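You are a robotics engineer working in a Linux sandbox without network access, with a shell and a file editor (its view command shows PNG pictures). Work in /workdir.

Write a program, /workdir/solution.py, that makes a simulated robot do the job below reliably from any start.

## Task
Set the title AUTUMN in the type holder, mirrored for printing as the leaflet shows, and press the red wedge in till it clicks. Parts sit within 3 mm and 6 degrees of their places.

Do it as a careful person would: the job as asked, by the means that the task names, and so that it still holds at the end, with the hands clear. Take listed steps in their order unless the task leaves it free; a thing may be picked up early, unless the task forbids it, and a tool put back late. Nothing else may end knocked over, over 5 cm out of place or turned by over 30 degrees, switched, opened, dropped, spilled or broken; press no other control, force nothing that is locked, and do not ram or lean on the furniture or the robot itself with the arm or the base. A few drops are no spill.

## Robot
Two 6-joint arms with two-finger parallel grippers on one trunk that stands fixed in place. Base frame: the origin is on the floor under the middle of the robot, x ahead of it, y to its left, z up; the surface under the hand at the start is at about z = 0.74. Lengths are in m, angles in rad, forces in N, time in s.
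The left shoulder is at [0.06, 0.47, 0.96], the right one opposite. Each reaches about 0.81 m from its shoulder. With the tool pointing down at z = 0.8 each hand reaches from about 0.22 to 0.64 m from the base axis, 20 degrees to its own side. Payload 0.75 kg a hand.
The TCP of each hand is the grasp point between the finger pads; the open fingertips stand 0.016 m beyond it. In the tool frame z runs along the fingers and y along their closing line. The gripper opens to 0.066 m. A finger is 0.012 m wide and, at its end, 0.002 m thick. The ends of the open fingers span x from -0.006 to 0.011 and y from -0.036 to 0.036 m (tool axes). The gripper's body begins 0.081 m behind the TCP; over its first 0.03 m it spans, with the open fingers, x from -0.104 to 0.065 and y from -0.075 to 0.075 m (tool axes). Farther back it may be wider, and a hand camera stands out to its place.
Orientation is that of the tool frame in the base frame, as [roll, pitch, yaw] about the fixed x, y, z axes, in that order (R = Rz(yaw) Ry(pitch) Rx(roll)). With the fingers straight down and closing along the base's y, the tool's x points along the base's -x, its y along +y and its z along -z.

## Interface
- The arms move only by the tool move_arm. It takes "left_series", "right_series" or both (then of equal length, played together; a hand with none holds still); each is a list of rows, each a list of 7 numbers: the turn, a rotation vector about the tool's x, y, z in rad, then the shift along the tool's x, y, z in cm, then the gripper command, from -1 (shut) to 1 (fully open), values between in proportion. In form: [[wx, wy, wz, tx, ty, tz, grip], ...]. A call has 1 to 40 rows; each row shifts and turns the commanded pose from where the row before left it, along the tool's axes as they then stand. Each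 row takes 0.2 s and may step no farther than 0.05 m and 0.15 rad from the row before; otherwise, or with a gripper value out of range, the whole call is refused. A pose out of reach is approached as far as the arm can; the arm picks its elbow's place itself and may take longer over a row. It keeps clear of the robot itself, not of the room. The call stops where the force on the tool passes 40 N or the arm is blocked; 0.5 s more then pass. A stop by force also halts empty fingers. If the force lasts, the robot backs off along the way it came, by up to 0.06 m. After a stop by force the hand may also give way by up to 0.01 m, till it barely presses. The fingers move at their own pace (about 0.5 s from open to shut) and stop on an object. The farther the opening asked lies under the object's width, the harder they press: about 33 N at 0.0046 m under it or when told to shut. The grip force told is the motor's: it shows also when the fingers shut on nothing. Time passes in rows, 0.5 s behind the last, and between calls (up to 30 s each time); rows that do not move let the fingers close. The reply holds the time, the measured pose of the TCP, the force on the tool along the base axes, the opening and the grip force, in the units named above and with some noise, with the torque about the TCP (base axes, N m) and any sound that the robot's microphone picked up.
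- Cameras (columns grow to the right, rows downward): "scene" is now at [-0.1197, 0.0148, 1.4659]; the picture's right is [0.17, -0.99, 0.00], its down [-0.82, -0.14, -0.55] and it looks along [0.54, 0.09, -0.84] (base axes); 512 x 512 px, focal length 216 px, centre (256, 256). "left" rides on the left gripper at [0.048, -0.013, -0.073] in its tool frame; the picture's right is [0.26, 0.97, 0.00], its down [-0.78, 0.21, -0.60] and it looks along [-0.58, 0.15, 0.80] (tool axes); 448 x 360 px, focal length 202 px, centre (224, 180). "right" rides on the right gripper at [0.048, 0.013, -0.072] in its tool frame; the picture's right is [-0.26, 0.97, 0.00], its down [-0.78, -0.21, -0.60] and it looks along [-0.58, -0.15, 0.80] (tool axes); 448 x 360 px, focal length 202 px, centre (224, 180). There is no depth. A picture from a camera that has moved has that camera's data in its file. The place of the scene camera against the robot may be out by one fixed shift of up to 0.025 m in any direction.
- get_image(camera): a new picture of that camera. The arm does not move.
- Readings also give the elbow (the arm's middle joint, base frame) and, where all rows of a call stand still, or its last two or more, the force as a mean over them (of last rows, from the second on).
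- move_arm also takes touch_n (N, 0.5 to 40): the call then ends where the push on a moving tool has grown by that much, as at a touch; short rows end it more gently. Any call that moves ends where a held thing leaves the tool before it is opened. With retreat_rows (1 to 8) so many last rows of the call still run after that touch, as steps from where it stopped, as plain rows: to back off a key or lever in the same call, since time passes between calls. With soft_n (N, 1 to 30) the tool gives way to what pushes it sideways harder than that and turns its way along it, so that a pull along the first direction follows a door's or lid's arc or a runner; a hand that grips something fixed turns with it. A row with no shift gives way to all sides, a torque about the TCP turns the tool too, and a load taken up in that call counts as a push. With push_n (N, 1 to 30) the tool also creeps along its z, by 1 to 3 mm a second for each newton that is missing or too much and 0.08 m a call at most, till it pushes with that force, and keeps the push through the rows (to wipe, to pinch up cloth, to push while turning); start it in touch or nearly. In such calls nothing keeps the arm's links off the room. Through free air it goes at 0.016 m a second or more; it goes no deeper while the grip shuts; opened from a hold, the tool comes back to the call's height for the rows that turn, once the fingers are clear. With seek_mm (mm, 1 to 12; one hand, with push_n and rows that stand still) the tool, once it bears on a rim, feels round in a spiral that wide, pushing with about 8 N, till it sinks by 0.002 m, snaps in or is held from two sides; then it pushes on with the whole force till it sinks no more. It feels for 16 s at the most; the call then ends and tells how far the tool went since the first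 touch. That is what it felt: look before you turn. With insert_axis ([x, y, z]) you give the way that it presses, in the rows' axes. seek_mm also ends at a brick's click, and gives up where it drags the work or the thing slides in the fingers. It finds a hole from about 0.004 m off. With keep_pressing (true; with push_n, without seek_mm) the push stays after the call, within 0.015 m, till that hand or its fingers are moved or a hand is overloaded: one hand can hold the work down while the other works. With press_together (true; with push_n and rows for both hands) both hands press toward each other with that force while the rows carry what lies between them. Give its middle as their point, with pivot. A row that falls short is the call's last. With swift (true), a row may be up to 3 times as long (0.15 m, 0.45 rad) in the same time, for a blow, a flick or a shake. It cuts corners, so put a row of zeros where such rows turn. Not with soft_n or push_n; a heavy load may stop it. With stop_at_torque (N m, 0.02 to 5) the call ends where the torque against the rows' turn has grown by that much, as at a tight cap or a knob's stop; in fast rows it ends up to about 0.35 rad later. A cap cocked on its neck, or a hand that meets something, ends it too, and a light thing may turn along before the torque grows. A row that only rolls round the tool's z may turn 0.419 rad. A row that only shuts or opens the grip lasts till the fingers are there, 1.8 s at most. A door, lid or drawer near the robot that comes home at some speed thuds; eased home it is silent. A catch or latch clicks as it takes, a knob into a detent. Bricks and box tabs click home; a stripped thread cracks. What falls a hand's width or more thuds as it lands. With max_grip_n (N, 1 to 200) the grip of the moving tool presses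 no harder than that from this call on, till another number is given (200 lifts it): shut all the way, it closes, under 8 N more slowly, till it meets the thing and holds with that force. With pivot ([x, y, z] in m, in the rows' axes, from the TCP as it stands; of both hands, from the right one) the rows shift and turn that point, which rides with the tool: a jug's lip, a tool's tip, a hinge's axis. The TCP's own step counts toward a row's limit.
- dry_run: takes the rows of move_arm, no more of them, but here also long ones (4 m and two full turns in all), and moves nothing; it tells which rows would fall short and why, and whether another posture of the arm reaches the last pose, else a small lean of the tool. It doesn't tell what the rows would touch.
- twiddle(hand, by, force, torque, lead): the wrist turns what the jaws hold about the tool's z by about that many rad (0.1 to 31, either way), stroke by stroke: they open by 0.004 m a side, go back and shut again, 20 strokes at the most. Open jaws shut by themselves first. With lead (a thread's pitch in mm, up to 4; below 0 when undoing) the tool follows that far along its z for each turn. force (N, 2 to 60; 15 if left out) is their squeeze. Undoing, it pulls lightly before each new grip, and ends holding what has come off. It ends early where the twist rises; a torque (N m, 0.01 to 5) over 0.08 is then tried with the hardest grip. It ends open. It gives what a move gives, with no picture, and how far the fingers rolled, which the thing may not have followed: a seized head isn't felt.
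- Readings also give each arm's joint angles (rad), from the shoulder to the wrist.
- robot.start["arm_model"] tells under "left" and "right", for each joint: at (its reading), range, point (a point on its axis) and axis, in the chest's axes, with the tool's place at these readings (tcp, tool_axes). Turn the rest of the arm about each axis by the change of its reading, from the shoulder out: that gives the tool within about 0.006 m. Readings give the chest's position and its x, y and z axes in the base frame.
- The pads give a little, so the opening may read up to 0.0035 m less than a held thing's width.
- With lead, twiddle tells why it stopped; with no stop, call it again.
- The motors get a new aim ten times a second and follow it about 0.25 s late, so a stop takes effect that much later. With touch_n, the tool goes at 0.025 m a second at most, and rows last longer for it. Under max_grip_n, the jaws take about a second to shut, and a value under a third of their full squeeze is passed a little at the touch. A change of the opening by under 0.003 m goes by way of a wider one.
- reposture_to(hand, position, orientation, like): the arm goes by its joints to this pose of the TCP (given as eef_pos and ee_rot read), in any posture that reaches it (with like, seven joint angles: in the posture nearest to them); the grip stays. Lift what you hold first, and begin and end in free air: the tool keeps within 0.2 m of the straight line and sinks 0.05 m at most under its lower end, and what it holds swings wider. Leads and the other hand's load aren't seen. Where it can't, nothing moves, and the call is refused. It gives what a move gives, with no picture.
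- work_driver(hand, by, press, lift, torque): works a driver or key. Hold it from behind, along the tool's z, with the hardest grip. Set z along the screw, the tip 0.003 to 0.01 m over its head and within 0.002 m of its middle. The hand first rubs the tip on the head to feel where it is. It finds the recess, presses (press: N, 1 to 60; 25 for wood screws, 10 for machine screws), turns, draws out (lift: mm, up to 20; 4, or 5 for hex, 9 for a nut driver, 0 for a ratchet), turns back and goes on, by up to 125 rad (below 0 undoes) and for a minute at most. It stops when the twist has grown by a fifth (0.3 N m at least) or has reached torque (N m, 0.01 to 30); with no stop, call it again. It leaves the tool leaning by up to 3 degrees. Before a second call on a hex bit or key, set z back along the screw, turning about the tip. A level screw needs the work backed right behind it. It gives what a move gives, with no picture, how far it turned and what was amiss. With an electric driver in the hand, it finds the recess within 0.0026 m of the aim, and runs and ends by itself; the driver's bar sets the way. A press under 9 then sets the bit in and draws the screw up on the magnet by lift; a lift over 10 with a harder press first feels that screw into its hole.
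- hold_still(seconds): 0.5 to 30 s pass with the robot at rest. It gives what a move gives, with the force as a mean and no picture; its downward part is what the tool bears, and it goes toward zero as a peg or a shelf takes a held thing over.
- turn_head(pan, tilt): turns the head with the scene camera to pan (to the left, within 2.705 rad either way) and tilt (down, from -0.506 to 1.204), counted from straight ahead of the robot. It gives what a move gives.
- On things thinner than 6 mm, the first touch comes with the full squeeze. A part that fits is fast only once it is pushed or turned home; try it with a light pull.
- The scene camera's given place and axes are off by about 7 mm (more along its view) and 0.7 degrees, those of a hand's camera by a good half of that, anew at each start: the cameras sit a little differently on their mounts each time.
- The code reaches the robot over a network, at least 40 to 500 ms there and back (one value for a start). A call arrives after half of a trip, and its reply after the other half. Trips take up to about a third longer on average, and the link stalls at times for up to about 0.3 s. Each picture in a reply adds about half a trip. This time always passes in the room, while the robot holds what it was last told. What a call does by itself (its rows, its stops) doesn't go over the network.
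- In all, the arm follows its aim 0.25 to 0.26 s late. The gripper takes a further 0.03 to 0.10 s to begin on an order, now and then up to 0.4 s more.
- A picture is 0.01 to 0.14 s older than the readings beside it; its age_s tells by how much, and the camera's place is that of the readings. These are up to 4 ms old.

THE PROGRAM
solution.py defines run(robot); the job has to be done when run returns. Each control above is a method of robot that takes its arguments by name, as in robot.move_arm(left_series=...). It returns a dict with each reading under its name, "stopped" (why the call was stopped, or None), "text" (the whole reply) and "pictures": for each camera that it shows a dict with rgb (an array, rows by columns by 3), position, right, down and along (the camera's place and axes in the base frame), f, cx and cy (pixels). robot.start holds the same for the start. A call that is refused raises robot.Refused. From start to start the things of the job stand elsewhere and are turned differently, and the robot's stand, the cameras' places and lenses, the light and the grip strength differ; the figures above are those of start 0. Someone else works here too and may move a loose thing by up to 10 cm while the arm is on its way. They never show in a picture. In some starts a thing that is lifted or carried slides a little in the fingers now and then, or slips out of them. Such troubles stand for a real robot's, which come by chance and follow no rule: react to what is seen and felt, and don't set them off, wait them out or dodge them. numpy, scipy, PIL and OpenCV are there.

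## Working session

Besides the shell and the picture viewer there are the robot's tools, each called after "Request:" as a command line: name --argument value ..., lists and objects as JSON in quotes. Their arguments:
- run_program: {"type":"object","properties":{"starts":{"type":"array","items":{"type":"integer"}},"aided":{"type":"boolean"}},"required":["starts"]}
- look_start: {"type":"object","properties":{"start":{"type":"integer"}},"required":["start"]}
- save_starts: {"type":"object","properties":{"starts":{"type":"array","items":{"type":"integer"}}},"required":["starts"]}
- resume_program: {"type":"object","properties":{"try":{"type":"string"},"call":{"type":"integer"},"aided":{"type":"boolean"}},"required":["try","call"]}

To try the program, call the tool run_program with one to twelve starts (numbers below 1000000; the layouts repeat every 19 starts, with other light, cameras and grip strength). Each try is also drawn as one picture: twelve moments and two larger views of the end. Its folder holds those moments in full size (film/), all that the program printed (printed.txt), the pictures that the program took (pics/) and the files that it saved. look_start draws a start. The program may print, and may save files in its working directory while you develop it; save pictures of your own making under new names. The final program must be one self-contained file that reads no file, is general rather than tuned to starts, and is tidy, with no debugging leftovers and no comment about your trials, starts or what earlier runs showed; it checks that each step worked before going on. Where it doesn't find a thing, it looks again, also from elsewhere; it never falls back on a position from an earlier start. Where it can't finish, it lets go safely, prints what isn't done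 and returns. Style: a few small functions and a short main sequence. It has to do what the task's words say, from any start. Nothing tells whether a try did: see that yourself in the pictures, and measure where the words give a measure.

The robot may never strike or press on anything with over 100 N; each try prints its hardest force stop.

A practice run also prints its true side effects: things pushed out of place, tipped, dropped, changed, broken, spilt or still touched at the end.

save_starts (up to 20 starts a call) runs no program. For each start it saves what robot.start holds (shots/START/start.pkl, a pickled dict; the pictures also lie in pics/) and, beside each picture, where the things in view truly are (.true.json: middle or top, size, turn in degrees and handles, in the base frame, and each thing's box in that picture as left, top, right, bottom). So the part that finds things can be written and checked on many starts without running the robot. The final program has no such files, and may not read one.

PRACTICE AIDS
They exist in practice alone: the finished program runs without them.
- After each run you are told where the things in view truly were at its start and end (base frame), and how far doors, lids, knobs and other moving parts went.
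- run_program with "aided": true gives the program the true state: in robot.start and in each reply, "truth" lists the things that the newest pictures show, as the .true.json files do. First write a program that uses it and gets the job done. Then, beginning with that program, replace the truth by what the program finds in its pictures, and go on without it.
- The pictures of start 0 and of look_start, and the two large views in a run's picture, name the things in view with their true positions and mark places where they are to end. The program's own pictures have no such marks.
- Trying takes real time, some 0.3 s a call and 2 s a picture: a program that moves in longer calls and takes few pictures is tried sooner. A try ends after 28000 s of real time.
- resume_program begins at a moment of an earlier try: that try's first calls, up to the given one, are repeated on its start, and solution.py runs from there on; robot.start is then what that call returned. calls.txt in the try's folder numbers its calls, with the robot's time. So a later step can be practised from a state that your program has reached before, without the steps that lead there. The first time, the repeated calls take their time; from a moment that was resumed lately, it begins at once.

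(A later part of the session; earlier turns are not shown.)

```bash
cd /workdir; cat src/p2*.py; cat src/p5*.py
```

```text
# ---------------------------------------------------------------- shapes (given in mm)

WIDTH = dict(A=25, U=23, T=21, M=31, N=27, W=35, V=19, wedge=14)
DEPTH, BODY, TYPE_HIGH, WEDGE_HIGH = 30, 21, 23, 19.5
LEDGE, FLOOR, RAIL_TOP, RAIL_IN, RAIL_OUT, STOP, END = 14, 15, 23.3, 15.9, 23.1, 83.7, 97
WEDGE_PROFILE = [-4.4, 0, 4.4, 0, 7, 6, 7, WEDGE_HIGH, -7, WEDGE_HIGH, -7, 6]
GLYPHS = dict(
    A=[[-2, 12.6, 1.8, 12.6, 9.6, -10.5, 11.4, -10.7, 11.4, -12.5, 4.6, -12.5, 4.6, -10.7, 6.9, -10.3, 5, -4.2, -2.2, -4.2,
        -3.9, -10.3, -1.4, -10.7, -1.4, -12.5, -10.6, -12.5, -10.6, -10.7, -8.7, -10.2], [1.3, 7.2, -1.2, -1.9, 4.1, -1.9]],
    U=[[-10, 12.5, -3, 12.5, -3, 10.6, -5.2, 10.2, -5.2, -5, -3.8, -8, -1, -9.2, 2, -8, 3.3, -5, 3.3, 10.2, 0.6, 10.6, 0.6, 12.5,
        10.3, 12.5, 10.3, 10.6, 8.4, 10.2, 8.4, -5, 6.5, -9.7, 3.5, -11.9, 0, -12.5, -3.5, -11.7, -6, -9.3, -7.5, -5, -7.5, 10.2, -10, 10.6]],
    T=[[-9.2, 12.5, 9.2, 12.5, 9.2, 5.2, 7.4, 5.2, 6.6, 9.7, 2.4, 9.7, 2.4, -10.1, 5.3, -10.6, 5.3, -12.5, -5.3, -12.5, -5.3, -10.6,
        -2.4, -10.1, -2.4, 9.7, -6.6, 9.7, -7.4, 5.2, -9.2, 5.2]],
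    M=[[-14.2, 12.5, -6, 12.5, 0.2, -2.5, 5.7, 12.5, 14, 12.5, 14, 10.6, 11.2, 10, 11.2, -10, 14, -10.6, 14, -12.5, 6, -12.5, 6, -10.6,
        8.8, -10, 8.8, 6, 2, -12.5, 0.3, -12.5, -6.4, 5.8, -6.4, -10, -3.5, -10.6, -3.5, -12.5, -14.2, -12.5, -14.2, -10.6, -11.7, -10,
        -11.7, 10, -14.2, 10.6]],
    N=[[-12, 12.5, -3.5, 12.5, -3.5, 10.6, -6.3, 10, -6.3, -1.7, 4.5, 12.5, 12.2, 12.5, 12.2, 10.6, 9.1, 10, 9.1, -10, 12.2, -10.6,
        12.2, -12.5, 3.7, -12.5, 3.7, -10.6, 6.4, -10, 6.3, 6.2, -6.3, -12.5, -8.9, -12.5, -8.9, 10, -12, 10.6]],
    W=[[-16.1, 12.5, -8.4, 12.5, -8.4, 10.6, -11.2, 10, -7.9, -2, -2.9, 10.4, -0.6, 10.4, 4.7, -2, 8.8, 10, 6.2, 10.6, 6.2, 12.5,
        16.1, 12.5, 16.1, 10.6, 14.2, 10, 7.2, -12.5, 4.8, -12.5, -0.4, 1.8, -5.4, -12.5, -7.8, -12.5, -14, 10, -16.1, 10.6]],
    V=[[-8, 12.5, -3.4, 12.5, -3.4, 10.6, -4.5, 10, -1.2, -3, 2.5, 10, 1.2, 10.6, 1.2, 12.5, 8, 12.5, 8, 10.6, 6.8, 10, 0.9, -12.5,
        -0.9, -12.5, -6.7, 10, -8, 10.6]])

# Mixes of red, green and blue that are greater inside an outline than outside; GREY: either way.
WARM, RED, INK, DARK, GREY = (0.7, 0, -0.7), (0.4, -0.8, 0.4), (-0.7, 0, 0.7), (-0.08, -0.08, -0.08), (0, 0, 0)

# edges: per short piece its two ends, the normals of its two faces and its tint. solids: boxes that hide things.
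Shape = namedtuple("Shape", "edges solids corners glyph")


def edge(a, b, normal, other_normal, tint, length=4):
    ends = np.linspace(a, b, int(np.ceil(norm(np.subtract(b, a)) / length)) + 1) * MM
    return [(p, q, normal, other_normal, tint) for p, q in zip(ends, ends[1:])]


def prism(outline, low, high, tint, length=4):
    """Edge pieces of an upright prism whose outline runs clockwise."""
    points, pieces = np.reshape(outline, (-1, 2)).astype(float), []
    normals = [np.array([a[1] - b[1], b[0] - a[0], 0]) / norm(b - a) for a, b in zip(points, np.roll(points, -1, 0))]
    for i, (a, b) in enumerate(zip(points, np.roll(points, -1, 0))):
        if norm(b - a) > 2:
            pieces += edge([*a, high], [*b, high], normals[i], (0, 0, 1), tint, length)
            pieces += edge([*a, low], [*b, low], normals[i], (0, 0, -1), tint, length)
        if high - low > 5:
            pieces += edge([*a, low], [*a, high], normals[i], normals[i - 1], tint, length)
    return pieces


def box(x, y, z, tint, length=4):
    return prism([x[0], y[0], x[0], y[1], x[1], y[1], x[1], y[0]], *z, tint, length)


def block_shape(letter):
    body = ((-WIDTH[letter] / 2, WIDTH[letter] / 2), (-DEPTH / 2, DEPTH / 2), (0, BODY))
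    edges = box(*body, WARM) + [piece for line in GLYPHS[letter] for piece in prism(line, BODY, TYPE_HIGH, INK)]
    glyph = [[np.c_[np.reshape(line, (-1, 2)), np.full(len(line) // 2, z)] * MM for line in GLYPHS[letter]] for z in (BODY, TYPE_HIGH)]
    return Shape(np.array(edges), np.array([body]) * MM, grid(*body) * MM, glyph)


def wedge_shape():
    profile = np.reshape(WEDGE_PROFILE, (-1, 2))[::-1]
    edges = np.array(prism(profile, -14.5, 14.5, RED))
    edges[:, :4] = apply(roll(np.pi / 2), edges[:, :4])
    corners = np.array([(x, y, z) for x, z in profile for y in (-14.5, 14.5)])
    solids = [((-7, 7), (-14.5, 14.5), (6, WEDGE_HIGH)), ((-4.4, 4.4), (-14.5, 14.5), (0, 6))]
    return Shape(edges, np.array(solids) * MM, corners * MM, [])


def holder_shape():
    """A base, two rails, the brass stop and the red end."""
    parts = [((-END, END), (-29.6, 29.6), (0, LEDGE), GREY),
             ((-END, END), (RAIL_IN, RAIL_OUT), (LEDGE, RAIL_TOP), GREY), ((-END, END), (-RAIL_OUT, -RAIL_IN), (LEDGE, RAIL_TOP), GREY),
             ((STOP, END), (-RAIL_IN, RAIL_IN), (LEDGE, 26), WARM), ((-END, -STOP), (-RAIL_IN, RAIL_IN), (LEDGE, 22.4), RED)]
    edges = np.array([piece for part in parts for piece in box(*part, 8 if part[3] is GREY else 4)])
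    off_table = edges[:, :2, 2].max(1) > 0
    return Shape(edges[off_table], np.array([part[:3] for part in parts]) * MM, grid((-END, END), (-30, 30), (0, 27)) * MM, [])


FINGER_BACK, FINGER_FRONT = ((-2.9, 0.1, 15), (-18.9, 4.5, -30)), ((7, 3.2, 15), (12.7, 14.3, -12))


def finger_points(points, opening, sign):
    """Points of one finger, given outward from its pad, in the tool's frame (mm)."""
    return (np.array(points, float) + (0, opening / MM / 2, 0)) * (1, sign, 1)


def fingers_shape(opening):
    """The lines where the fingers stand out against the table, as the hand's camera sees them."""
    edges = []
    for s in (-1, 1):
        for line, outward in ((FINGER_BACK, (0, -s, 0)), (FINGER_FRONT, (0, 0.3 * s, 1)), (((-1.4, 0, 16), (5.5, 0, 16)), (0, -s, 1))):
            edges += edge(*finger_points(line, opening, s), outward, (0, 0, 0), DARK)
    return Shape(np.array(edges), [], None, [])


SHAPES = {**{letter: block_shape(letter) for letter in GLYPHS}, "wedge": wedge_shape(), "holder": holder_shape()}


# ---------------------------------------------------------------- an arm

class Setback(Exception):
    """A step didn't work: look again and begin it anew."""


TROUBLES = (Setback, ValueError, IndexError, cv2.error)    # the last three come of a picture that makes no sense
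WOBBLE = spread(0.7, 0.3)
ARM_ERRORS = np.r_[np.array([0.8, 0.6, 0.7, 2.8, 2.3, 2.3]) * DEG, spread(4, 0.1), spread(1.3, 0.3), WOBBLE]    # joints, base, tool
BACKLASH = np.array([4, 24, 7, 3, 3, 3]) / 1000
ANY_JOINTS, SHOULDER = np.array(list(itertools.product((0, 1), repeat=6))[1:]), np.eye(6)[1]
JOINT_RANGE = np.array([(-1.2, 2.4), (-1.5, 1.19), (0.35, 2.9), (-2.95, 2.95), (0.3, 2.1), (-2.95, 2.95)])


def camera_mount(side):
    s = SIGN[side]
    T = pose((0.0483, 0.013 * s, -0.0724))
    T[:3, :3] = Rotation.from_matrix([[-0.2558 * s, -0.776, -0.5767], [0.9667, -0.2053 * s, -0.1526 * s], [0, -0.5965, 0.8026]]).as_matrix()
    return T


class Arm:
    """q holds the motors' angles and aim their command. A joint sticks while aim - q lies within its backlash round sag."""

    def __init__(self, robot, side, belief, sounds):
        self.robot, self.side, self.belief, self.sounds = robot, side, belief, sounds
        self.cols = belief.add(ARM_ERRORS)
        self.mount_cols = belief.add(spread((2.5, 2.5, 7), 0.4))
        self.nominal_mount, self.q, self.grip, self.parked, self.tried = camera_mount(side), None, 1.0, False, []
        self.read(robot.start)
        self.begin_anew()

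    def begin_anew(self):
        """Takes the command to be where the arm stands, as it is at the start and after a stop."""
        self.aim, self.sag = self.q.copy(), np.zeros(6)

    def read(self, reply):
        """Takes the motors' angles, the opening, the force, the sounds and any touch of the arm's links from a reply."""
        T = pose(reply[self.side + "_eef_pos"], Rotation.from_euler("xyz", reply[self.side + "_ee_rot"]).as_rotvec())
        self.stand(inverse(self.side, T), reply[self.side + "_grip_width"])
        self.force = np.array(reply[self.side + "_wrist_force"])
        self.sounds += [line for line in reply.get("text", "").split("\n") if "heard" in line]
        self.leaning = "leant on" in reply.get("text", "")

    def stand(self, q, opening):
        """Takes on new angles. The farther they are from the old, the less the passing errors stay the same."""
        if self.q is not None:
            keep = np.exp(-norm(q - self.q) / 0.7)
            self.belief.blur(self.cols[-6:], WOBBLE * np.sqrt(1 - keep ** 2) + spread(0.05, 0.02), keep)
        self.q, self.opening = q, opening

    def pose(self, q=None):
        """Where the tool truly is at these motor angles."""
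        e = self.belief.x[self.cols]
        tool = forward(self.side, (self.q if q is None else q) + e[:6])
        return pose(e[6:9], e[9:12]) @ tool @ pose(e[12:15] + e[18:21], e[15:18] + e[21:24])

    def angles(self, T):
        """The motor angles that truly bring the tool to a pose."""
        e = self.belief.x[self.cols]
        return inverse(self.side, inv(pose(e[6:9], e[9:12])) @ T @ inv(pose(e[12:15] + e[18:21], e[15:18] + e[21:24]))) - e[:6]

    def reserve(self, T):
        """How far the joints stay from their limits at a pose; below zero it is out of reach."""
        q = self.angles(T)
        return min((q - JOINT_RANGE[:, 0]).min(), (JOINT_RANGE[:, 1] - q).min())

    def mount(self):
        e = self.belief.x[self.mount_cols]
        return self.nominal_mount @ pose(e[:3], e[3:])

    def camera(self, q=None):
        return self.pose(q) @ self.mount()

    def send(self, aims, pace=0.03):
        """Leads the command through these joint angles, at most `pace` metres a row, and eases into the last."""
        rows, T = [], forward(self.side, self.aim)
        for aim in aims:
            if aim is not aims[-1] and np.abs(aim - self.aim).max() < 0.004:
                continue
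            count = max(norm(gap(T, forward(self.side, aim))[:3]) / pace, np.abs(aim - self.aim).sum() / 0.14)
            shares = np.linspace(0, 1, int(count) + 2)[1:]
            if aim is aims[-1] and count > 0.3:
                shares = np.r_[shares[:-1], 1 - shares[0] * np.array([0.4, 0.1, 0])]
            for share in shares:
                change = gap(T, forward(self.side, self.aim + share * (aim - self.aim)))
                rows.append([*change[3:].tolist(), *(100 * change[:3]).tolist(), self.grip])
                T = T @ pose(change[:3], change[3:])
            self.aim = aim
        rows = rows or [[0] * 6 + [self.grip]]
        for first in range(0, len(rows), 40):
            try:
                reply = self.robot.move_arm(**{self.side + "_series": rows[first:first + 40]})
            except self.robot.Refused as refusal:
                raise Setback(f"a move was refused: {refusal}")
            self.read(reply)
            if reply["stopped"]:
                self.begin_anew()
                raise Setback(f"the {self.side} arm was stopped: {reply['stopped']}")

    def take_up(self, aim, q, change):
        """How far the command must go before the joints begin on a change."""
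        way = np.sign(change) * (np.abs(change) > 1e-4)
        return way * np.maximum(BACKLASH / 2 - way * (aim - q - self.sag), 0)

    def follow(self, path, pace=0.03):
        """Moves through these motor angles, taking up each joint's backlash as it turns round."""
        aims, stretch = [self.aim], np.zeros(6)
        for start, end in zip([self.q] + path, path):
            aims.append(aims[-1] + self.take_up(aims[-1], start, end - start))
            aims.append(aims[-1] + end - start)
            stretch = np.where(stretch * (end - start) < 0, 0, stretch) + end - start
        self.send(aims, pace)
        slid = np.sign(stretch) * (stretch + self.q - path[-1]) > 0.006
        self.sag = np.where(slid, self.aim - self.q - np.sign(stretch) * BACKLASH / 2, self.sag)

    def settle(self, target, point, tolerance, tries=6, force=12, movers=ANY_JOINTS):
        """Creeps up on a pose of a point that rides with the tool, by the joints that promise most, unless it presses down too hard."""
        for _ in range(tries):
            T = self.pose() @ point
            miss = gap(T, target) / tolerance
            if np.abs(miss).max() < 1 or self.force[2] > force and target[2, 3] < T[2, 3]:
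                return
            slope = np.array([gap(T, self.pose(self.q + step) @ point) / tolerance for step in np.eye(6) * 1e-3]).T / 1e-3
            choices = []
            for joints in movers:
                change = np.linalg.lstsq(slope * joints, miss, rcond=None)[0] * joints
                doubt = 0.08 * np.abs(self.take_up(self.aim, self.q, change)) + 0.03 * np.abs(change) + 0.001
                choices.append((np.square(slope @ change - miss).sum() + np.square(slope * joints * doubt).sum() / 2, change))
            before = self.aim
            self.follow([self.q + min(choices, key=lambda choice: choice[0])[1]], pace=0.008)
            if self.leaning:
                self.send([before])
                raise Setback(f"the {self.side} arm touches something")

    def relax(self, sag):
        """Stops pressing: brings the command back to where it lay with the hand in free air."""
        self.sag = sag
        self.send([self.q + sag], pace=0.008)

    def set_opening(self, opening):
        self.grip = float(np.clip(opening / 0.033 - 1, -1, 1))
        self.send([])
```

```bash
cd /workdir; cat src/p6*.py; cat dev/t60.py; cat dev/t63.py
```

```text
# ---------------------------------------------------------------- the things on the table

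FINGER_HULL = [*FINGER_BACK, *FINGER_FRONT, (-3, 0, 16), (7, 0, 16), (-31, 8, -65), (16, 18, -26), (6, 70, -34), (-31, 70, -65)]
GOOD_MATCH, CLEAR = 0.6, 1400
PAD, IN_HAND = np.array([0.002, 0, 0.011]), spread((1.5, 0.45, 1.5), (1, 5, 1))


def clarity(view, T):
    """Pixels per metre on a level face at this pose, up to what is enough for reading it."""
    return min(view.focal * np.sqrt(abs(T[:3, 2] @ T[:3, 3]) / max(T[2, 3], 0.03) ** 3), CLEAR)


def on_table(T):
    return pose((T[0, 3], T[1, 3], TABLE)) @ yaw(np.arctan2(T[1, 0], T[0, 0]))


def hold(arm, part, T):
    """Takes a part as held at this pose in the tool's frame, but squared up between the pads."""
    axis = T[:3, np.abs(T[1, :3]).argmax()]
    middle = apply(T, (0, 0, 0.015))
    part.put(pose(middle * (1, 0, 1), np.cross(axis * np.sign(axis[1]), (0, 1, 0))) @ pose(-middle) @ T, IN_HAND, arm)


class World:
    def __init__(self, robot):
        self.belief, self.table, self.sounds = Belief(), Table(), []
        self.arms = [Arm(robot, side, self.belief, self.sounds) for side in SIGN]
        self.robot, self.active, self.holder, self.parts = robot, None, None, []
        self.row_checked, self.setbacks, self.last_place, self.wedge_upright = True, 0, None, True

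    def things(self):
        return self.parts + [self.holder] * (self.holder is not None)

    def held(self, arm=None):
        return [part for part in self.parts if part.parent in ([arm] if arm else self.arms)]

    def lying(self):
        return [thing for thing in self.things() if thing.parent not in self.arms]

    def loose(self, kind=None):
        return [part for part in self.parts if not part.parent and kind in (None, part.kind)]

    def row(self):
        """The parts that are set in the holder, from the brass stop on."""
        return sorted((part for part in self.parts if part.parent is self.holder is not None), key=lambda part: -part.local()[0, 3])

    def holder_shows(self):
        return any(thing.seen for thing in self.row() + [self.holder])

    def heights(self, but=None):
        """The map of heights without one part. To get at a stray one, the fingers may brush the holder."""
        heights = self.table.heights([thing for thing in self.lying() if thing is not but])
        return np.maximum(heights - 0.004, 0) if but and but.is_stray() else heights

    def forget(self):
        """Drops what was learnt of the arms and the table, in case it was wrong. The row and what is held stay known."""
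        self.table, self.parts = Table(), [part for part in self.parts if part.parent]
        for arm in self.arms:
            self.belief.blur(arm.cols, ARM_ERRORS, keep=0)
        if self.holder:
            self.holder.put(self.holder.pose(), ON_TABLE)
        for thing in self.things():
            thing.seen = False

    def lose(self, part):
        """Forgets a part that may now lie any way up, but for where to look for it."""
        self.parts.remove(part)
        self.last_place = part.pose()[:3, 3]
        self.wedge_upright &= part.kind != "wedge"

    def anchor(self):
        """Counts all places from the holder's, so that the table's maps stay true while the arms' errors are learnt."""
        change = np.eye(len(self.belief.x))
        for axis in (0, 1):
            places = [thing.own[axis] for thing in self.things() if not thing.parent] + [arm.cols[6 + axis] for arm in self.arms]
            change[places, self.holder.own[axis]] -= 1
        self.belief.P = change @ self.belief.P @ change.T

    def latched(self):
        """Whether the wedge was heard to click in, and hasn't been heard to come loose since."""
        heard = " ".join(self.sounds)
        return heard.rfind("snap") > heard.rfind("pop")

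    def photo(self, arm):
        return View(self.robot.get_image(camera=arm.side)["pictures"][arm.side])

    def mask_fingers(self, view, arm):
        self.measure_fingers(view, arm)
        for s in (-1, 1):
            view.cover(apply(inv(arm.mount()), finger_points(FINGER_HULL, arm.opening, s) * MM), 3)

    def level(self, view, arm):
        """Learns how a camera truly stands over the table from the near blocks, which are hard to mistake."""
        for part in self.loose():
            self.follow(view, arm, part)
        self.find_parts(view, arm, list(GLYPHS), 0.45)

    def study(self, view, arm):
        """Brings all things and the table's map up to date with a picture. Parts come first: they are harder to mistake."""
        for part in self.held(arm):
            if not self.follow(view, arm, part):
                self.find_in_hand(view, arm, part)
        missed = [part for part in self.lying() if part is not self.holder and not self.follow(view, arm, part)]
        if self.holder and self.follow(view, arm, self.holder) or self.find_holder(view, arm):
            for part in missed:
                self.follow(view, arm, part)
        self.find_parts(view, arm, list(GLYPHS))
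        if self.wedge_upright:    # one picture doesn't tell which way up it is
            self.find_parts(view, arm, ["wedge"])
        self.parts = [part for part in self.parts if part.parent or part.seen or not self.is_gone(view, arm, part)]
        known = view.free - self.unexplained(view, arm, [thing for thing in self.lying() if thing.seen])
        self.table.add(view, arm.camera(), self.lying(), known)

    def look(self, arm):
        view = self.photo(arm)
        self.mask_fingers(view, arm)
        self.study(view, arm)
        return view

    def observation(self, arm, thing):
        """How a thing's pose in the arm's camera follows from the errors, and from which."""
        return lambda: inv(arm.camera()) @ thing.pose(), np.unique(np.r_[arm.cols, arm.mount_cols, thing.cols])

    def blockers(self, arm, but=None, held=False):
        return [(thing.shape, inv(arm.camera()) @ thing.pose()) for thing in (self.held(arm) if held else self.things()) if thing is not but]

    def absorb(self, arm, thing, fit):
        far = norm(fit.pose[:3, 3])
        return self.belief.absorb(*self.observation(arm, thing), fit, spread(0.1 + 2 * far, 0.15 if thing is self.holder else 0.7))

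    def measure_fingers(self, view, arm):
        """Finds how the camera sits against the empty fingers."""
        observation = lambda: inv(arm.mount()), arm.mount_cols
        guess, _, doubt = self.belief.expect(*observation)
        unsure = np.sqrt(np.trace(doubt[:3, :3]))
        if unsure > 0.3 * MM and not self.held(arm):
            shifts = grid((0, -4, 4), (0, -4, 4), (0, -8, 8))[:27 if unsure > 3 * MM else 1] * MM
            shape, doubt = fingers_shape(arm.opening), doubt + np.diag(spread(0.3, 0.1) ** 2)
            fits = [fit_edges(view, shape, pose(shift) @ guess, doubt, [], (14, 10, 6, 3, 2, 2)) for shift in shifts]
            fit = max(fits, key=lambda fit: fit.matched)
            if fit.matched > GOOD_MATCH:
                self.belief.absorb(*observation, fit, spread(0.25, 0.1))

    def expected(self, arm, thing):
        """A thing's pose in the arm's camera with its covariance, and whether that is sure enough to look for it there."""
        guess, _, doubt = self.belief.expect(*self.observation(arm, thing))
        return guess, doubt, np.trace(doubt[:3, :3]) < (10 * MM) ** 2

    def follow(self, view, arm, thing):
        """Measures a known thing near where it is expected."""
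        thing.seen = False
        if view.sample(np.ones_like(view.free), view.project(apply(inv(arm.camera()) @ thing.pose(), thing.shape.corners))).any():
            guess, doubt, sure = self.expected(arm, thing)
            if sure:
                fit = best_fit(view, thing.shape, guess, doubt, self.blockers(arm, thing), thing.parent is not arm)
                thing.seen = fit.matched > GOOD_MATCH and fit.count > (12 if thing.parent else 20) and self.absorb(arm, thing, fit)
        return thing.seen

    def find_in_hand(self, view, arm, part):
        """Looks for a held part that has slid or turned between the pads."""
        starts = [pose(PAD + (x * MM, 0, z * MM), (0, turn * DEG, 0)) @ pose(-PAD) @ part.local()
                  for x, z, turn in grid((-5, 0, 5), (-4, 0, 4, 8), range(-45, 46, 15))]
        doubt = np.diag(spread(3, (1, 8, 1)) ** 2)
        fits = [fit_edges(view, part.shape, inv(arm.mount()) @ T, doubt, [], (5, 4, 3, 2, 2), False) for T in starts]
        fit = max(fits, key=lambda fit: fit.matched)
        if fit.matched > GOOD_MATCH and fit.count > 10:
            hold(arm, part, arm.mount() @ fit.pose)
            part.seen = self.absorb(arm, part, fit)

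    def on_level(self, view, arm, pixel, height):
        """The point at that height over the table that a pixel shows; None if that is no place for work."""
        camera = arm.camera()
        ray = camera[:3, :3] @ np.r_[(pixel - view.centre) / view.focal, 1]
        point = camera[:3, 3] + ray * (TABLE + height - camera[2, 3]) / ray[2]
        within = 0.15 < point[0] < 0.7 and abs(point[1]) < 0.5 and at(self.table.leaflet, point) == 0
        return point if within and ray[2] < -0.5 * norm(ray) else None

    def holder_guesses(self, view, arm):
        """Poses of the holder that suit a red and a brass patch at its length from each other, or else one such patch."""
        ends = [[point for middle, _ in blobs(mask * view.free) if (point := self.on_level(view, arm, middle, 0.021)) is not None]
                for mask in (view.redness > 0.35, (view.redness < -0.07) & (view.warmth > 0.4))]
        length = (STOP + END) * MM
        for red, brass in itertools.product(*ends):
            if abs(norm(brass - red) - length) < 0.025:
                yield pose((red + brass) / 2 - (0, 0, 0.021)) @ yaw(np.arctan2(*(brass - red)[1::-1]))
        for x, points in zip((-length / 2, length / 2), ends if self.holder else ()):
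            for shift in (point - apply(self.holder.pose(), (x, 0, 0.021)) for point in points):
                if norm(shift) < 0.04:
                    yield pose(shift) @ self.holder.pose()

    def find_holder(self, view, arm):
        doubt = np.diag(spread((4, 4, 1.5), (0.6, 0.6, 2)) ** 2)
        for guess in self.holder_guesses(view, arm):
            inside = [(part.shape, inv(arm.camera()) @ guess @ part.local()) for part in self.row()]
            fit = best_fit(view, SHAPES["holder"], inv(arm.camera()) @ guess, doubt, inside + self.blockers(arm, held=True))
            if fit.matched > 0.7 and fit.count > 60:
                known, self.holder = self.holder, self.holder or Thing(self.belief, "holder", guess)
                self.holder.seen = known and self.absorb(arm, known, fit) or self.place(arm, self.holder, fit)
                return self.holder.seen
        return False

    def place(self, arm, thing, fit):
        """Takes a thing as lying on the table where a fit shows it."""
        thing.put(on_table(arm.camera() @ fit.pose), ON_TABLE)
        return self.absorb(arm, thing, fit)

    def unexplained(self, view, arm, things, points=()):
        """The free pixels that none of these things, and none of these sets of points, covers."""
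        free, view.free = view.free, view.free.copy()
        for thing in things:
            view.cover(apply(inv(arm.camera()) @ thing.pose(), thing.shape.corners), 2 if thing.seen or self.expected(arm, thing)[2] else 25)
        for corners in points:
            view.cover(apply(inv(arm.camera()), corners), 2)
        usable, view.free = view.free, free
        return usable

    def patches(self, view, arm, kind, usable):
        """The patches of a part's colour and about its size: their middles in the picture and over the table."""
        for middle, area in blobs((evidence(tint_of(view, kind)) > 0) * usable):
            point = self.on_level(view, arm, middle, 0.014)
            if point is not None:
                depth = apply(inv(arm.camera()), point)
                if 200 < area * depth[2] ** 3 / norm(depth) / (MM * view.focal) ** 2 < 2400:
                    yield middle, point

    def find_parts(self, view, arm, kinds, farthest=0.7):
        """Reads the patches of these parts' colour that no known thing accounts for."""
        known = [thing for thing in self.things() if thing.parent or thing is self.holder
                 or thing.seen and thing.clarity > 0.75 * clarity(view, inv(arm.camera()) @ thing.pose())]
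        usable = self.unexplained(view, arm, known)
        for _, point in self.patches(view, arm, kinds[0], usable):
            if point[0] < farthest:
                self.read_part(view, arm, kinds, np.r_[point[:2], TABLE], usable)

    def sight(self, view, arm):
        return view, arm.camera(), self.blockers(arm)

    def stray_guesses(self, view, arm, kind, place):
        """Poses in which a part that has fallen near a place would suit a patch that nothing accounts for, the best first."""
        heights, guesses = Table().heights(self.lying()), []
        for middle, point in self.patches(view, arm, kind, self.unexplained(view, arm, self.parts, self.holder.solids()[-2:])):
            point = self.on_level(view, arm, middle, 0.012 + min(at(heights, point), 0.023))
            if point is not None and norm(point[:2] - place[:2]) < 0.1:
                guesses += any_way(SHAPES[kind], point)
        return [T for score, T in best_in_all([self.sight(view, arm)], SHAPES[kind], guesses, 4) if score > 4]

    def read_part(self, view, arm, kinds, point, usable):
        """Finds which part lies at a point, and how. A reading from a clearer view isn't overruled."""
        to_camera = inv(arm.camera())
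        clear = clarity(view, to_camera @ pose(point))
        old = next((part for part in self.loose() if part.kind in kinds and norm(part.pose()[:2, 3] - point[:2]) < 0.024), None)
        if old and clear < 0.8 * old.clarity:
            kinds = [old.kind]
        guesses = [(kind, to_camera @ pose(point) @ yaw(angle * DEG)) for kind in kinds for angle in range(0, 360, 12)]
        blockers = [(thing.shape, to_camera @ thing.pose()) for thing in self.things() if thing.seen and thing is not old]
        kind, fit = read_off(view, guesses, usable, blockers)
        if fit.matched < 0.7 or view.sample(view.free, view.project(apply(fit.pose, SHAPES[kind].corners))).mean() < 0.8:
            return
        for part in self.loose(kind):
            if kind == "wedge" and abs(gap(to_camera @ part.pose(), fit.pose)[5]) > np.pi / 2:
                part.base = part.base @ yaw(np.pi)
            if (part is old or not part.seen) and self.absorb(arm, part, fit):
                part.seen, part.clarity = True, max(clear, part.clarity)
                return
        part = old or Thing(self.belief, kind, np.eye(4))
        part.kind, part.clarity, part.seen = kind, clear, self.place(arm, part, fit)
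        if part.seen and not old:
            self.parts.append(part)

    def is_gone(self, view, arm, part):
        """Whether the place of a part is in plain view and shows nothing of its colour."""
        points = apply(inv(arm.camera()) @ part.pose(), (part.shape.corners * 3 + part.shape.corners.mean(0)) / 4)
        pixels = view.project(points)
        in_view = (view.sample(view.free, pixels) > 0) & ~hidden(points, self.blockers(arm, part))
        tinted = view.sample(evidence(tint_of(view, part.kind)), pixels) > 0
        return in_view.all() and points[:, 2].max() < 0.3 and tinted.mean() < 0.2 and self.expected(arm, part)[2]


# wedge entries: believed against true
exec(open('/workdir/dev/rep.py').read())
import re,glob
for run in sys.argv[1:]:
    L=loadlog(run); on=False
    for l in open(f'runs/{run}/trace.txt'):
        if l.startswith('>'):
            on=l.startswith('> set_part') and 'wedge' in l
            if l.startswith('> pick') and 'wedge' in l: last=l.strip()
            if on: print(run,last)
        m=re.match(r'  look (\d+)',l)
        if on and l.startswith('    settle'): print('        ',l.strip()[:140])
        if on and m:
            tr=L['log'][int(m[1])]['truth'] or []; h=[t for t in tr if t['name']=='type holder']; s=''
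            if h:
                H=pose((*h[0]['centre'][:2],0.74))@yaw(h[0]['yaw']*DEG)
                for t in tr:
                    if 'wedge' in t['name'] or 'letter-n' in t['name']:
                        p=apply(inv(H),t['centre'])*1e3; s+=' %s(%.1f %.1f %.1f y%.0f t%.0f)'%(t['name'][7],p[0],p[1],p[2]-(9.75 if 'wedge' in t['name'] else 11.5),(t['yaw']-h[0]['yaw']+90)%180-90,t.get('tilt',0))
            print('  ',m[1],l.split('held in holder')[-1].split('in hand')[0].strip(),'TRUE',s)
# entry attempts: believed place after each descent, with outward sign
exec(open('/workdir/dev/rep.py').read())
import re,glob,os
rows=[]
for d in sorted(sum([glob.glob(f'/workdir/runs/{p}_*') for p in sys.argv[1:]],[])):
    run=os.path.basename(d)
    if not os.path.exists(d+'/trace.txt'): continue
    L=loadlog(run); on=False; k=0; last=None
    for l in open(d+'/trace.txt'):
        if l.startswith('>'): on=l.startswith('> set_part'); k=0; att=0
        if on and l.startswith('    settle'): last=l
        m=re.match(r'  look (\d+)',l)
        if on and m and 'held in holder' in l:
            k+=1
            v=[float(a) for a in l.split('held in holder')[-1].split(']')[0].replace('[','').split()]
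            if k>=3 and k%2==1 and v[2]<27.5:
                e=L['log'][int(m[1])]; w=restore(e['before']); p=w.held()[0]
                out=-np.sign(apply(inv(w.holder.pose()),shoulder(e['side']))[1])
                F=float(last.split('F [')[1].replace(']','').split()[2])
                rows.append((run,p.kind,att,v[0],v[1]*out,v[2],v[2]<21.3,F)); att+=1
for wedge in (False,True):
    R=[r for r in rows if (r[1]=='wedge')==wedge and '655802' not in r[0]]
    print('wedge' if wedge else 'blocks')
    for a in range(7):
        S=[r for r in R if r[2]==a]
        if S: print(' attempt',a,len(S),'ok',sum(r[6] for r in S))
    print(' stuck y(outward+):',sorted(round(r[4],1) for r in R if not r[6]))
    print(' stuck F:',sorted(round(r[7]) for r in R if not r[6]))
    print(' ok y:',np.percentile([r[4] for r in R if r[6]],[0,10,50,90,100]).round(1))
    print([(r[0][4:],r[1][0],r[2],r[4],r[5],r[7]) for r in R if not r[6] and r[4]<0.9])
```

```bash
cd /workdir; cat dev/debug.py; cat dev/rep.py; ls runs | tail -50; ls runs/030_start655802 | head -20
```

```text
# ======================================================== development only
import pickle, time, os, traceback
np.set_printoptions(suppress=True, linewidth=200, precision=3)
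import builtins
TRACE=open('trace.txt','w')
def print(*a,**k):
    builtins.print(*a,file=TRACE,flush=True)
    t=' '.join(map(str,a))
    if not t.startswith((' ','>','left joints','right joints')): builtins.print(t[-400:])
def draw(w,arm,view,rgb,s=2):
    o=cv2.resize(np.ascontiguousarray((255*(rgb/255.)**0.7).astype(np.uint8)),None,fx=s,fy=s,interpolation=cv2.INTER_CUBIC)
    c,_=cv2.findContours(cv2.resize(view.free,None,fx=s,fy=s,interpolation=0),cv2.RETR_LIST,cv2.CHAIN_APPROX_SIMPLE); cv2.drawContours(o,c,-1,(0,0,255),1)
    for t in w.things():
        T=inv(arm.camera())@t.pose()
        e,ol=visible_edges(view,t.shape,T,w.blockers(arm,t),t.parent is not arm)
        for p in view.project(apply(T,e[:,:2].mean(1))): cv2.circle(o,tuple(int(x) for x in ((p+.5)*s-.5)*16),16,(0,255,0) if t.seen else (255,0,255),-1,cv2.LINE_AA,4)
        if len(e):
            p=view.project(T[:3,3])*s; f=DBG['fits'].get(id(t))
            cv2.putText(o,t.kind+(' %.2f'%f.matched if f else ''),(int(np.clip(p[0],0,800))+20,int(np.clip(p[1],40,700))-20),0,0.6,(255,255,0),2)
    return o
DBG=dict(n=0,calls=0,fits={},truth=None,log=[])
def mmdeg(g): return '['+' '.join('%.1f'%x for x in g/spread(1,1))+']'
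def snapshot(w):
    return pickle.dumps(dict(x=w.belief.x,P=w.belief.P.astype(np.float64),active=w.active and w.active.side,
        arms=[{k:v for k,v in vars(a).items() if k not in('belief','robot','reply','sounds')} for a in w.arms],
        things=[dict({k:v for k,v in vars(t).items() if k not in('belief','parent','grip')},grip=getattr(t,'grip',None) and (t.grip.arm.side,*t.grip[1:]),parent=t.parent and (t.parent.side if isinstance(t.parent,Arm) else 'holder')) for t in w.things()]))
_vinit=View.__init__
def vinit(v,pic): _vinit(v,pic); v.pic=pic; v.fits={}; v.call=DBG['calls']; v.truth=DBG['truth']; DBG['view']=v
View.__init__=vinit
_winit=World.__init__
def winit(w,r): _winit(w,r); DBG['world']=w
World.__init__=winit
_bf=best_fit
def best_fit(*a,**k): DBG['last']=_bf(*a,**k); return DBG['last']
_fo=World.follow
def fo(w,view,arm,t):
    DBG['last']=None; DBG['view']=view; r=_fo(w,view,arm,t)
    if DBG['last'] is not None: view.fits[id(t)]=DBG['last']
    return r
World.follow=fo
_ab=World.absorb
def ab(w,arm,t,fit): DBG['view'].fits[id(t)]=fit; return _ab(w,arm,t,fit)
World.absorb=ab
_mf=World.mask_fingers
def mf(w,v,arm): DBG['view']=v; _mf(w,v,arm)
World.mask_fingers=mf
_study=World.study
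def study(w,view,arm):
    n=DBG['n']; DBG['n']+=1; t0=time.time(); pic=view.pic; DBG['view']=view; view.tool=arm.pose(); view.before=snapshot(w)
    DBG['log'].append(dict(n=n,call=view.call,side=arm.side,before=view.before,truth=view.truth,png=cv2.imencode('.png',pic['rgb'])[1],f=pic['f'],cx=pic['cx'],cy=pic['cy']))
    _study(w,view,arm); F=DBG['fits']=view.fits
    print('  look',n,'call',view.call,arm.side[0],'%.1fs'%(time.time()-t0),' '.join('%s%s%.2f/%d'%(t.kind,'+' if t.seen else '-',F[id(t)].matched,F[id(t)].count) for t in w.things() if id(t) in F and F[id(t)].count),'jump',mmdeg(gap(view.tool,arm.pose())),
        *['| held in holder '+mmdeg(gap(w.holder.pose(),t.pose()))+' in hand '+mmdeg(w.belief.x[t.own]) for t in w.held(arm) if w.holder and norm(t.pose()[:2,3]-w.holder.pose()[:2,3])<0.09])
    cv2.imwrite('v%03d.jpg'%n,draw(w,arm,view,pic['rgb'])[...,::-1],[cv2.IMWRITE_JPEG_QUALITY,88])
World.study=study
class Spy:
    def __init__(s,r): s.r=r; s.start=r.start; s.Refused=r.Refused
    def __getattr__(s,name):
        def f(**kw):
            out=getattr(s.r,name)(**kw); DBG['calls']+=1
            if out.get('truth'): DBG['truth']=out['truth']
            odd=[l for l in out.get('text','').split('\n') if not l.startswith(('left_','right_','left j','right j','time_s','chest','head pan','stops so far')) and name!='get_image']
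            if out.get('stopped') or odd: print('!! call',DBG['calls'],str(odd)[:200])
            return out
        return f
_cr=check_row
def check_row(w):
    n=DBG['n']; _cr(w)
    print('  row',w.row_checked,*['%s%s'%(p.kind[0],mmdeg(gap(np.eye(4),p.local()))) for p in w.row()])
_fih=World.find_in_hand
def fih(w,view,arm,p):
    T=p.local(); _fih(w,view,arm,p); print('!! find_in_hand look',DBG['n']-1,p.kind,p.seen,mmdeg(gap(T,p.local())))
World.find_in_hand=fih
_rs=World.stray_guesses
def rs(w,view,arm,kind,place):
    out=_rs(w,view,arm,kind,place); print('  strays look',DBG['n']-1,kind,len(out)); return out
World.stray_guesses=rs
_ww=which_way_up
def which_way_up(*a):
    s,T,d=_ww(*a); print('  way up %.1f at %s up %s z %s'%(s,T[:3,3],T[2,:3].round(2),T[:3,2].round(2))); return s,T,d
_settle=Arm.settle
def settle(a,target,point=np.eye(4),*k,**kw):
    c=DBG['calls']; e0=gap(target,a.pose()@point); r=_settle(a,target,point,*k,**kw)
    if VERBOSE: print('    settle',DBG['calls']-c,'' if np.abs(gap(target,a.pose()@point)/k[0]).max()<1 else 'FAIL','from',mmdeg(e0),'to',mmdeg(gap(target,a.pose()@point)),'F',a.force)
    return r
Arm.settle=settle
_follow=Arm.follow
def follow(a,path,*k,**kw):
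    q0,a0=a.q,a.aim; _follow(a,path,*k,**kw)
    DBG['moves'].append((DBG['calls'],a.side,q0,path,a.q,a0,a.aim,a.sag.copy()))
    if VERBOSE>1: print('      follow ask',((path[-1]-q0)*1e3).round(1),'miss',((a.q-path[-1])*1e3).round(1),'play',((a.aim-a.q-a.sag)*1e3).round().astype(int))
Arm.follow=follow
DBG['moves']=[]
VERBOSE=2
def traced(name):
    f=globals().get(name)
    if f is None: return
    def g(*a,**k):
        print('>',name,'call',DBG['calls'],*[np.array(x)*1e3 if type(x) is tuple else x.kind if isinstance(x,Thing) else ('%s lean %d open %d'%(x.arm.side,round(np.degrees(np.arcsin(np.clip(x.tool[2,0],-1,1)))),x.opening*1e3)) if type(x).__name__=='Grip' else x if isinstance(x,str) else x[:3,3] if getattr(x,'shape',None)==(4,4) else '' for x in a])
        try: return f(*a,**k)
        except Setback as e:
            print('  SETBACK in',name,':',e); raise
    globals()[name]=g
for _n in('survey','search','pick','put_down','set_part','poke','press_down','carry','recover','find_stray','withdraw','look_at','plan','press_wedge','check_row'): traced(_n)
def dreport(w):
    for t in w.things():
        T=t.pose(); print('  ',t.kind,T[:3,3],'yaw %.1f'%np.degrees(np.arctan2(T[1,0],T[0,0])),'clar %d'%t.clarity,'in holder '+mmdeg(gap(np.eye(4),t.local())) if t.parent and t.parent is w.holder else '')
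    for a in w.arms:
        e=w.belief.x[a.cols]; print(' ',a.side,'joints',(e[:6]/DEG).round(1),'base',mmdeg(e[6:12]),'tool',mmdeg(e[12:18]),'mount',mmdeg(w.belief.x[a.mount_cols]))
_run=run
def run(robot):
    t0=time.time()
    try: _run(Spy(robot))
    except Exception: print('CRASH',traceback.format_exc())
    w=DBG.get('world')
    if w:
        dreport(w); m=np.dstack([np.clip(w.heights()*3000,0,255),w.table.roomy*60,np.clip(w.heights()*3000,0,255)]).astype(np.uint8)
        cv2.imwrite('map.png',np.ascontiguousarray(m[200:1200,150:750].transpose(1,0,2)[::-1,::-1]))
        pickle.dump(dict(log=DBG['log'],table=dict(leaflet=w.table.leaflet.astype(np.float16),roomy=w.table.roomy,bare=w.table.bare,extent=w.table.extent),moves=DBG['moves'],end=snapshot(w)),open('log.pkl','wb'))
    print('latched',w.latched(),'row',''.join(p.kind[0] for p in w.row()),'done: calls',DBG['calls'],'looks',DBG['n'],'real %.0fs'%(time.time()-t0))
# replay of new-format logs
exec(open('/workdir/dev/lib.py').read())
import json
def loadlog(run): return pickle.load(open(f'/workdir/runs/{run}/log.pkl','rb'))
START={'left_eef_pos':[0.27,0.1,1.07],'left_ee_rot':[3.129,0,3.138],'left_grip_width':0.066,'right_eef_pos':[0.27,-0.1,1.07],'right_ee_rot':[3.129,0,3.138],'right_grip_width':0.066,'left_wrist_force':[0,0,0],'right_wrist_force':[0,0,0]}
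def restore(b,L=None):
    s=pickle.loads(b); w=World(FakeRobot(START)); w.belief.x,w.belief.P=s['x'].copy(),s['P'].copy()
    for a,d in zip(w.arms,s['arms']): vars(a).update(d)
    ts=[]; w.active=s.get('active') and w.arms[s['active']=='right']
    for d in s['things']:
        t=Thing.__new__(Thing); vars(t).update(d); t.belief=w.belief; ts.append(t)
        if t.kind=='holder': w.holder=t
        else: w.parts.append(t)
    for t in ts:
        if getattr(t,'grip',None): t.grip=Grip(w.arms[t.grip[0]=='right'],*t.grip[1:])
        t.parent={None:None,'holder':w.holder,'left':w.arms[0],'right':w.arms[1]}[t.parent]
    if L is not None and 'table' in L: vars(w.table).update({k:v.astype(np.float32 if k=='leaflet' else np.uint8) for k,v in L['table'].items()})
    return w
def pic(e): return dict(rgb=cv2.imdecode(e['png'],1),f=e['f'],cx=e['cx'],cy=e['cy'])
def armof(w,e): return w.arms[e['side']=='right']
023_start2015
024_start2010
024_start2013
024_start2014
024_start2016
024_start2017
024_start2018
025_start2019
025_start2020
025_start2021
025_start2022
025_start2023
025_start2024
025_start2025
025_start2026
025_start2027
025_start2028
026_start158255
026_start241641
026_start329696
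026_start361668
026_start384170
026_start619464
026_start655802
026_start854815
026_start906300
026_start956850
027_start655802
028_start2006
028_start2011
028_start2012
028_start2015
028_start2019
028_start2025
028_start2028
028_start3
028_start380001
028_start655802
029_start2011
029_start2012
029_start2019
029_start2025
029_start2028
029_start655802
030_start2006
030_start2015
030_start2019
030_start2025
030_start380001
030_start655802
calls.txt
film
film.png
log.pkl
map.png
pics
printed.txt
solution.py
trace.txt
v000.jpg
v001.jpg
v002.jpg
v003.jpg
v004.jpg
v005.jpg
v006.jpg
v007.jpg
v008.jpg
v009.jpg
v010.jpg
```

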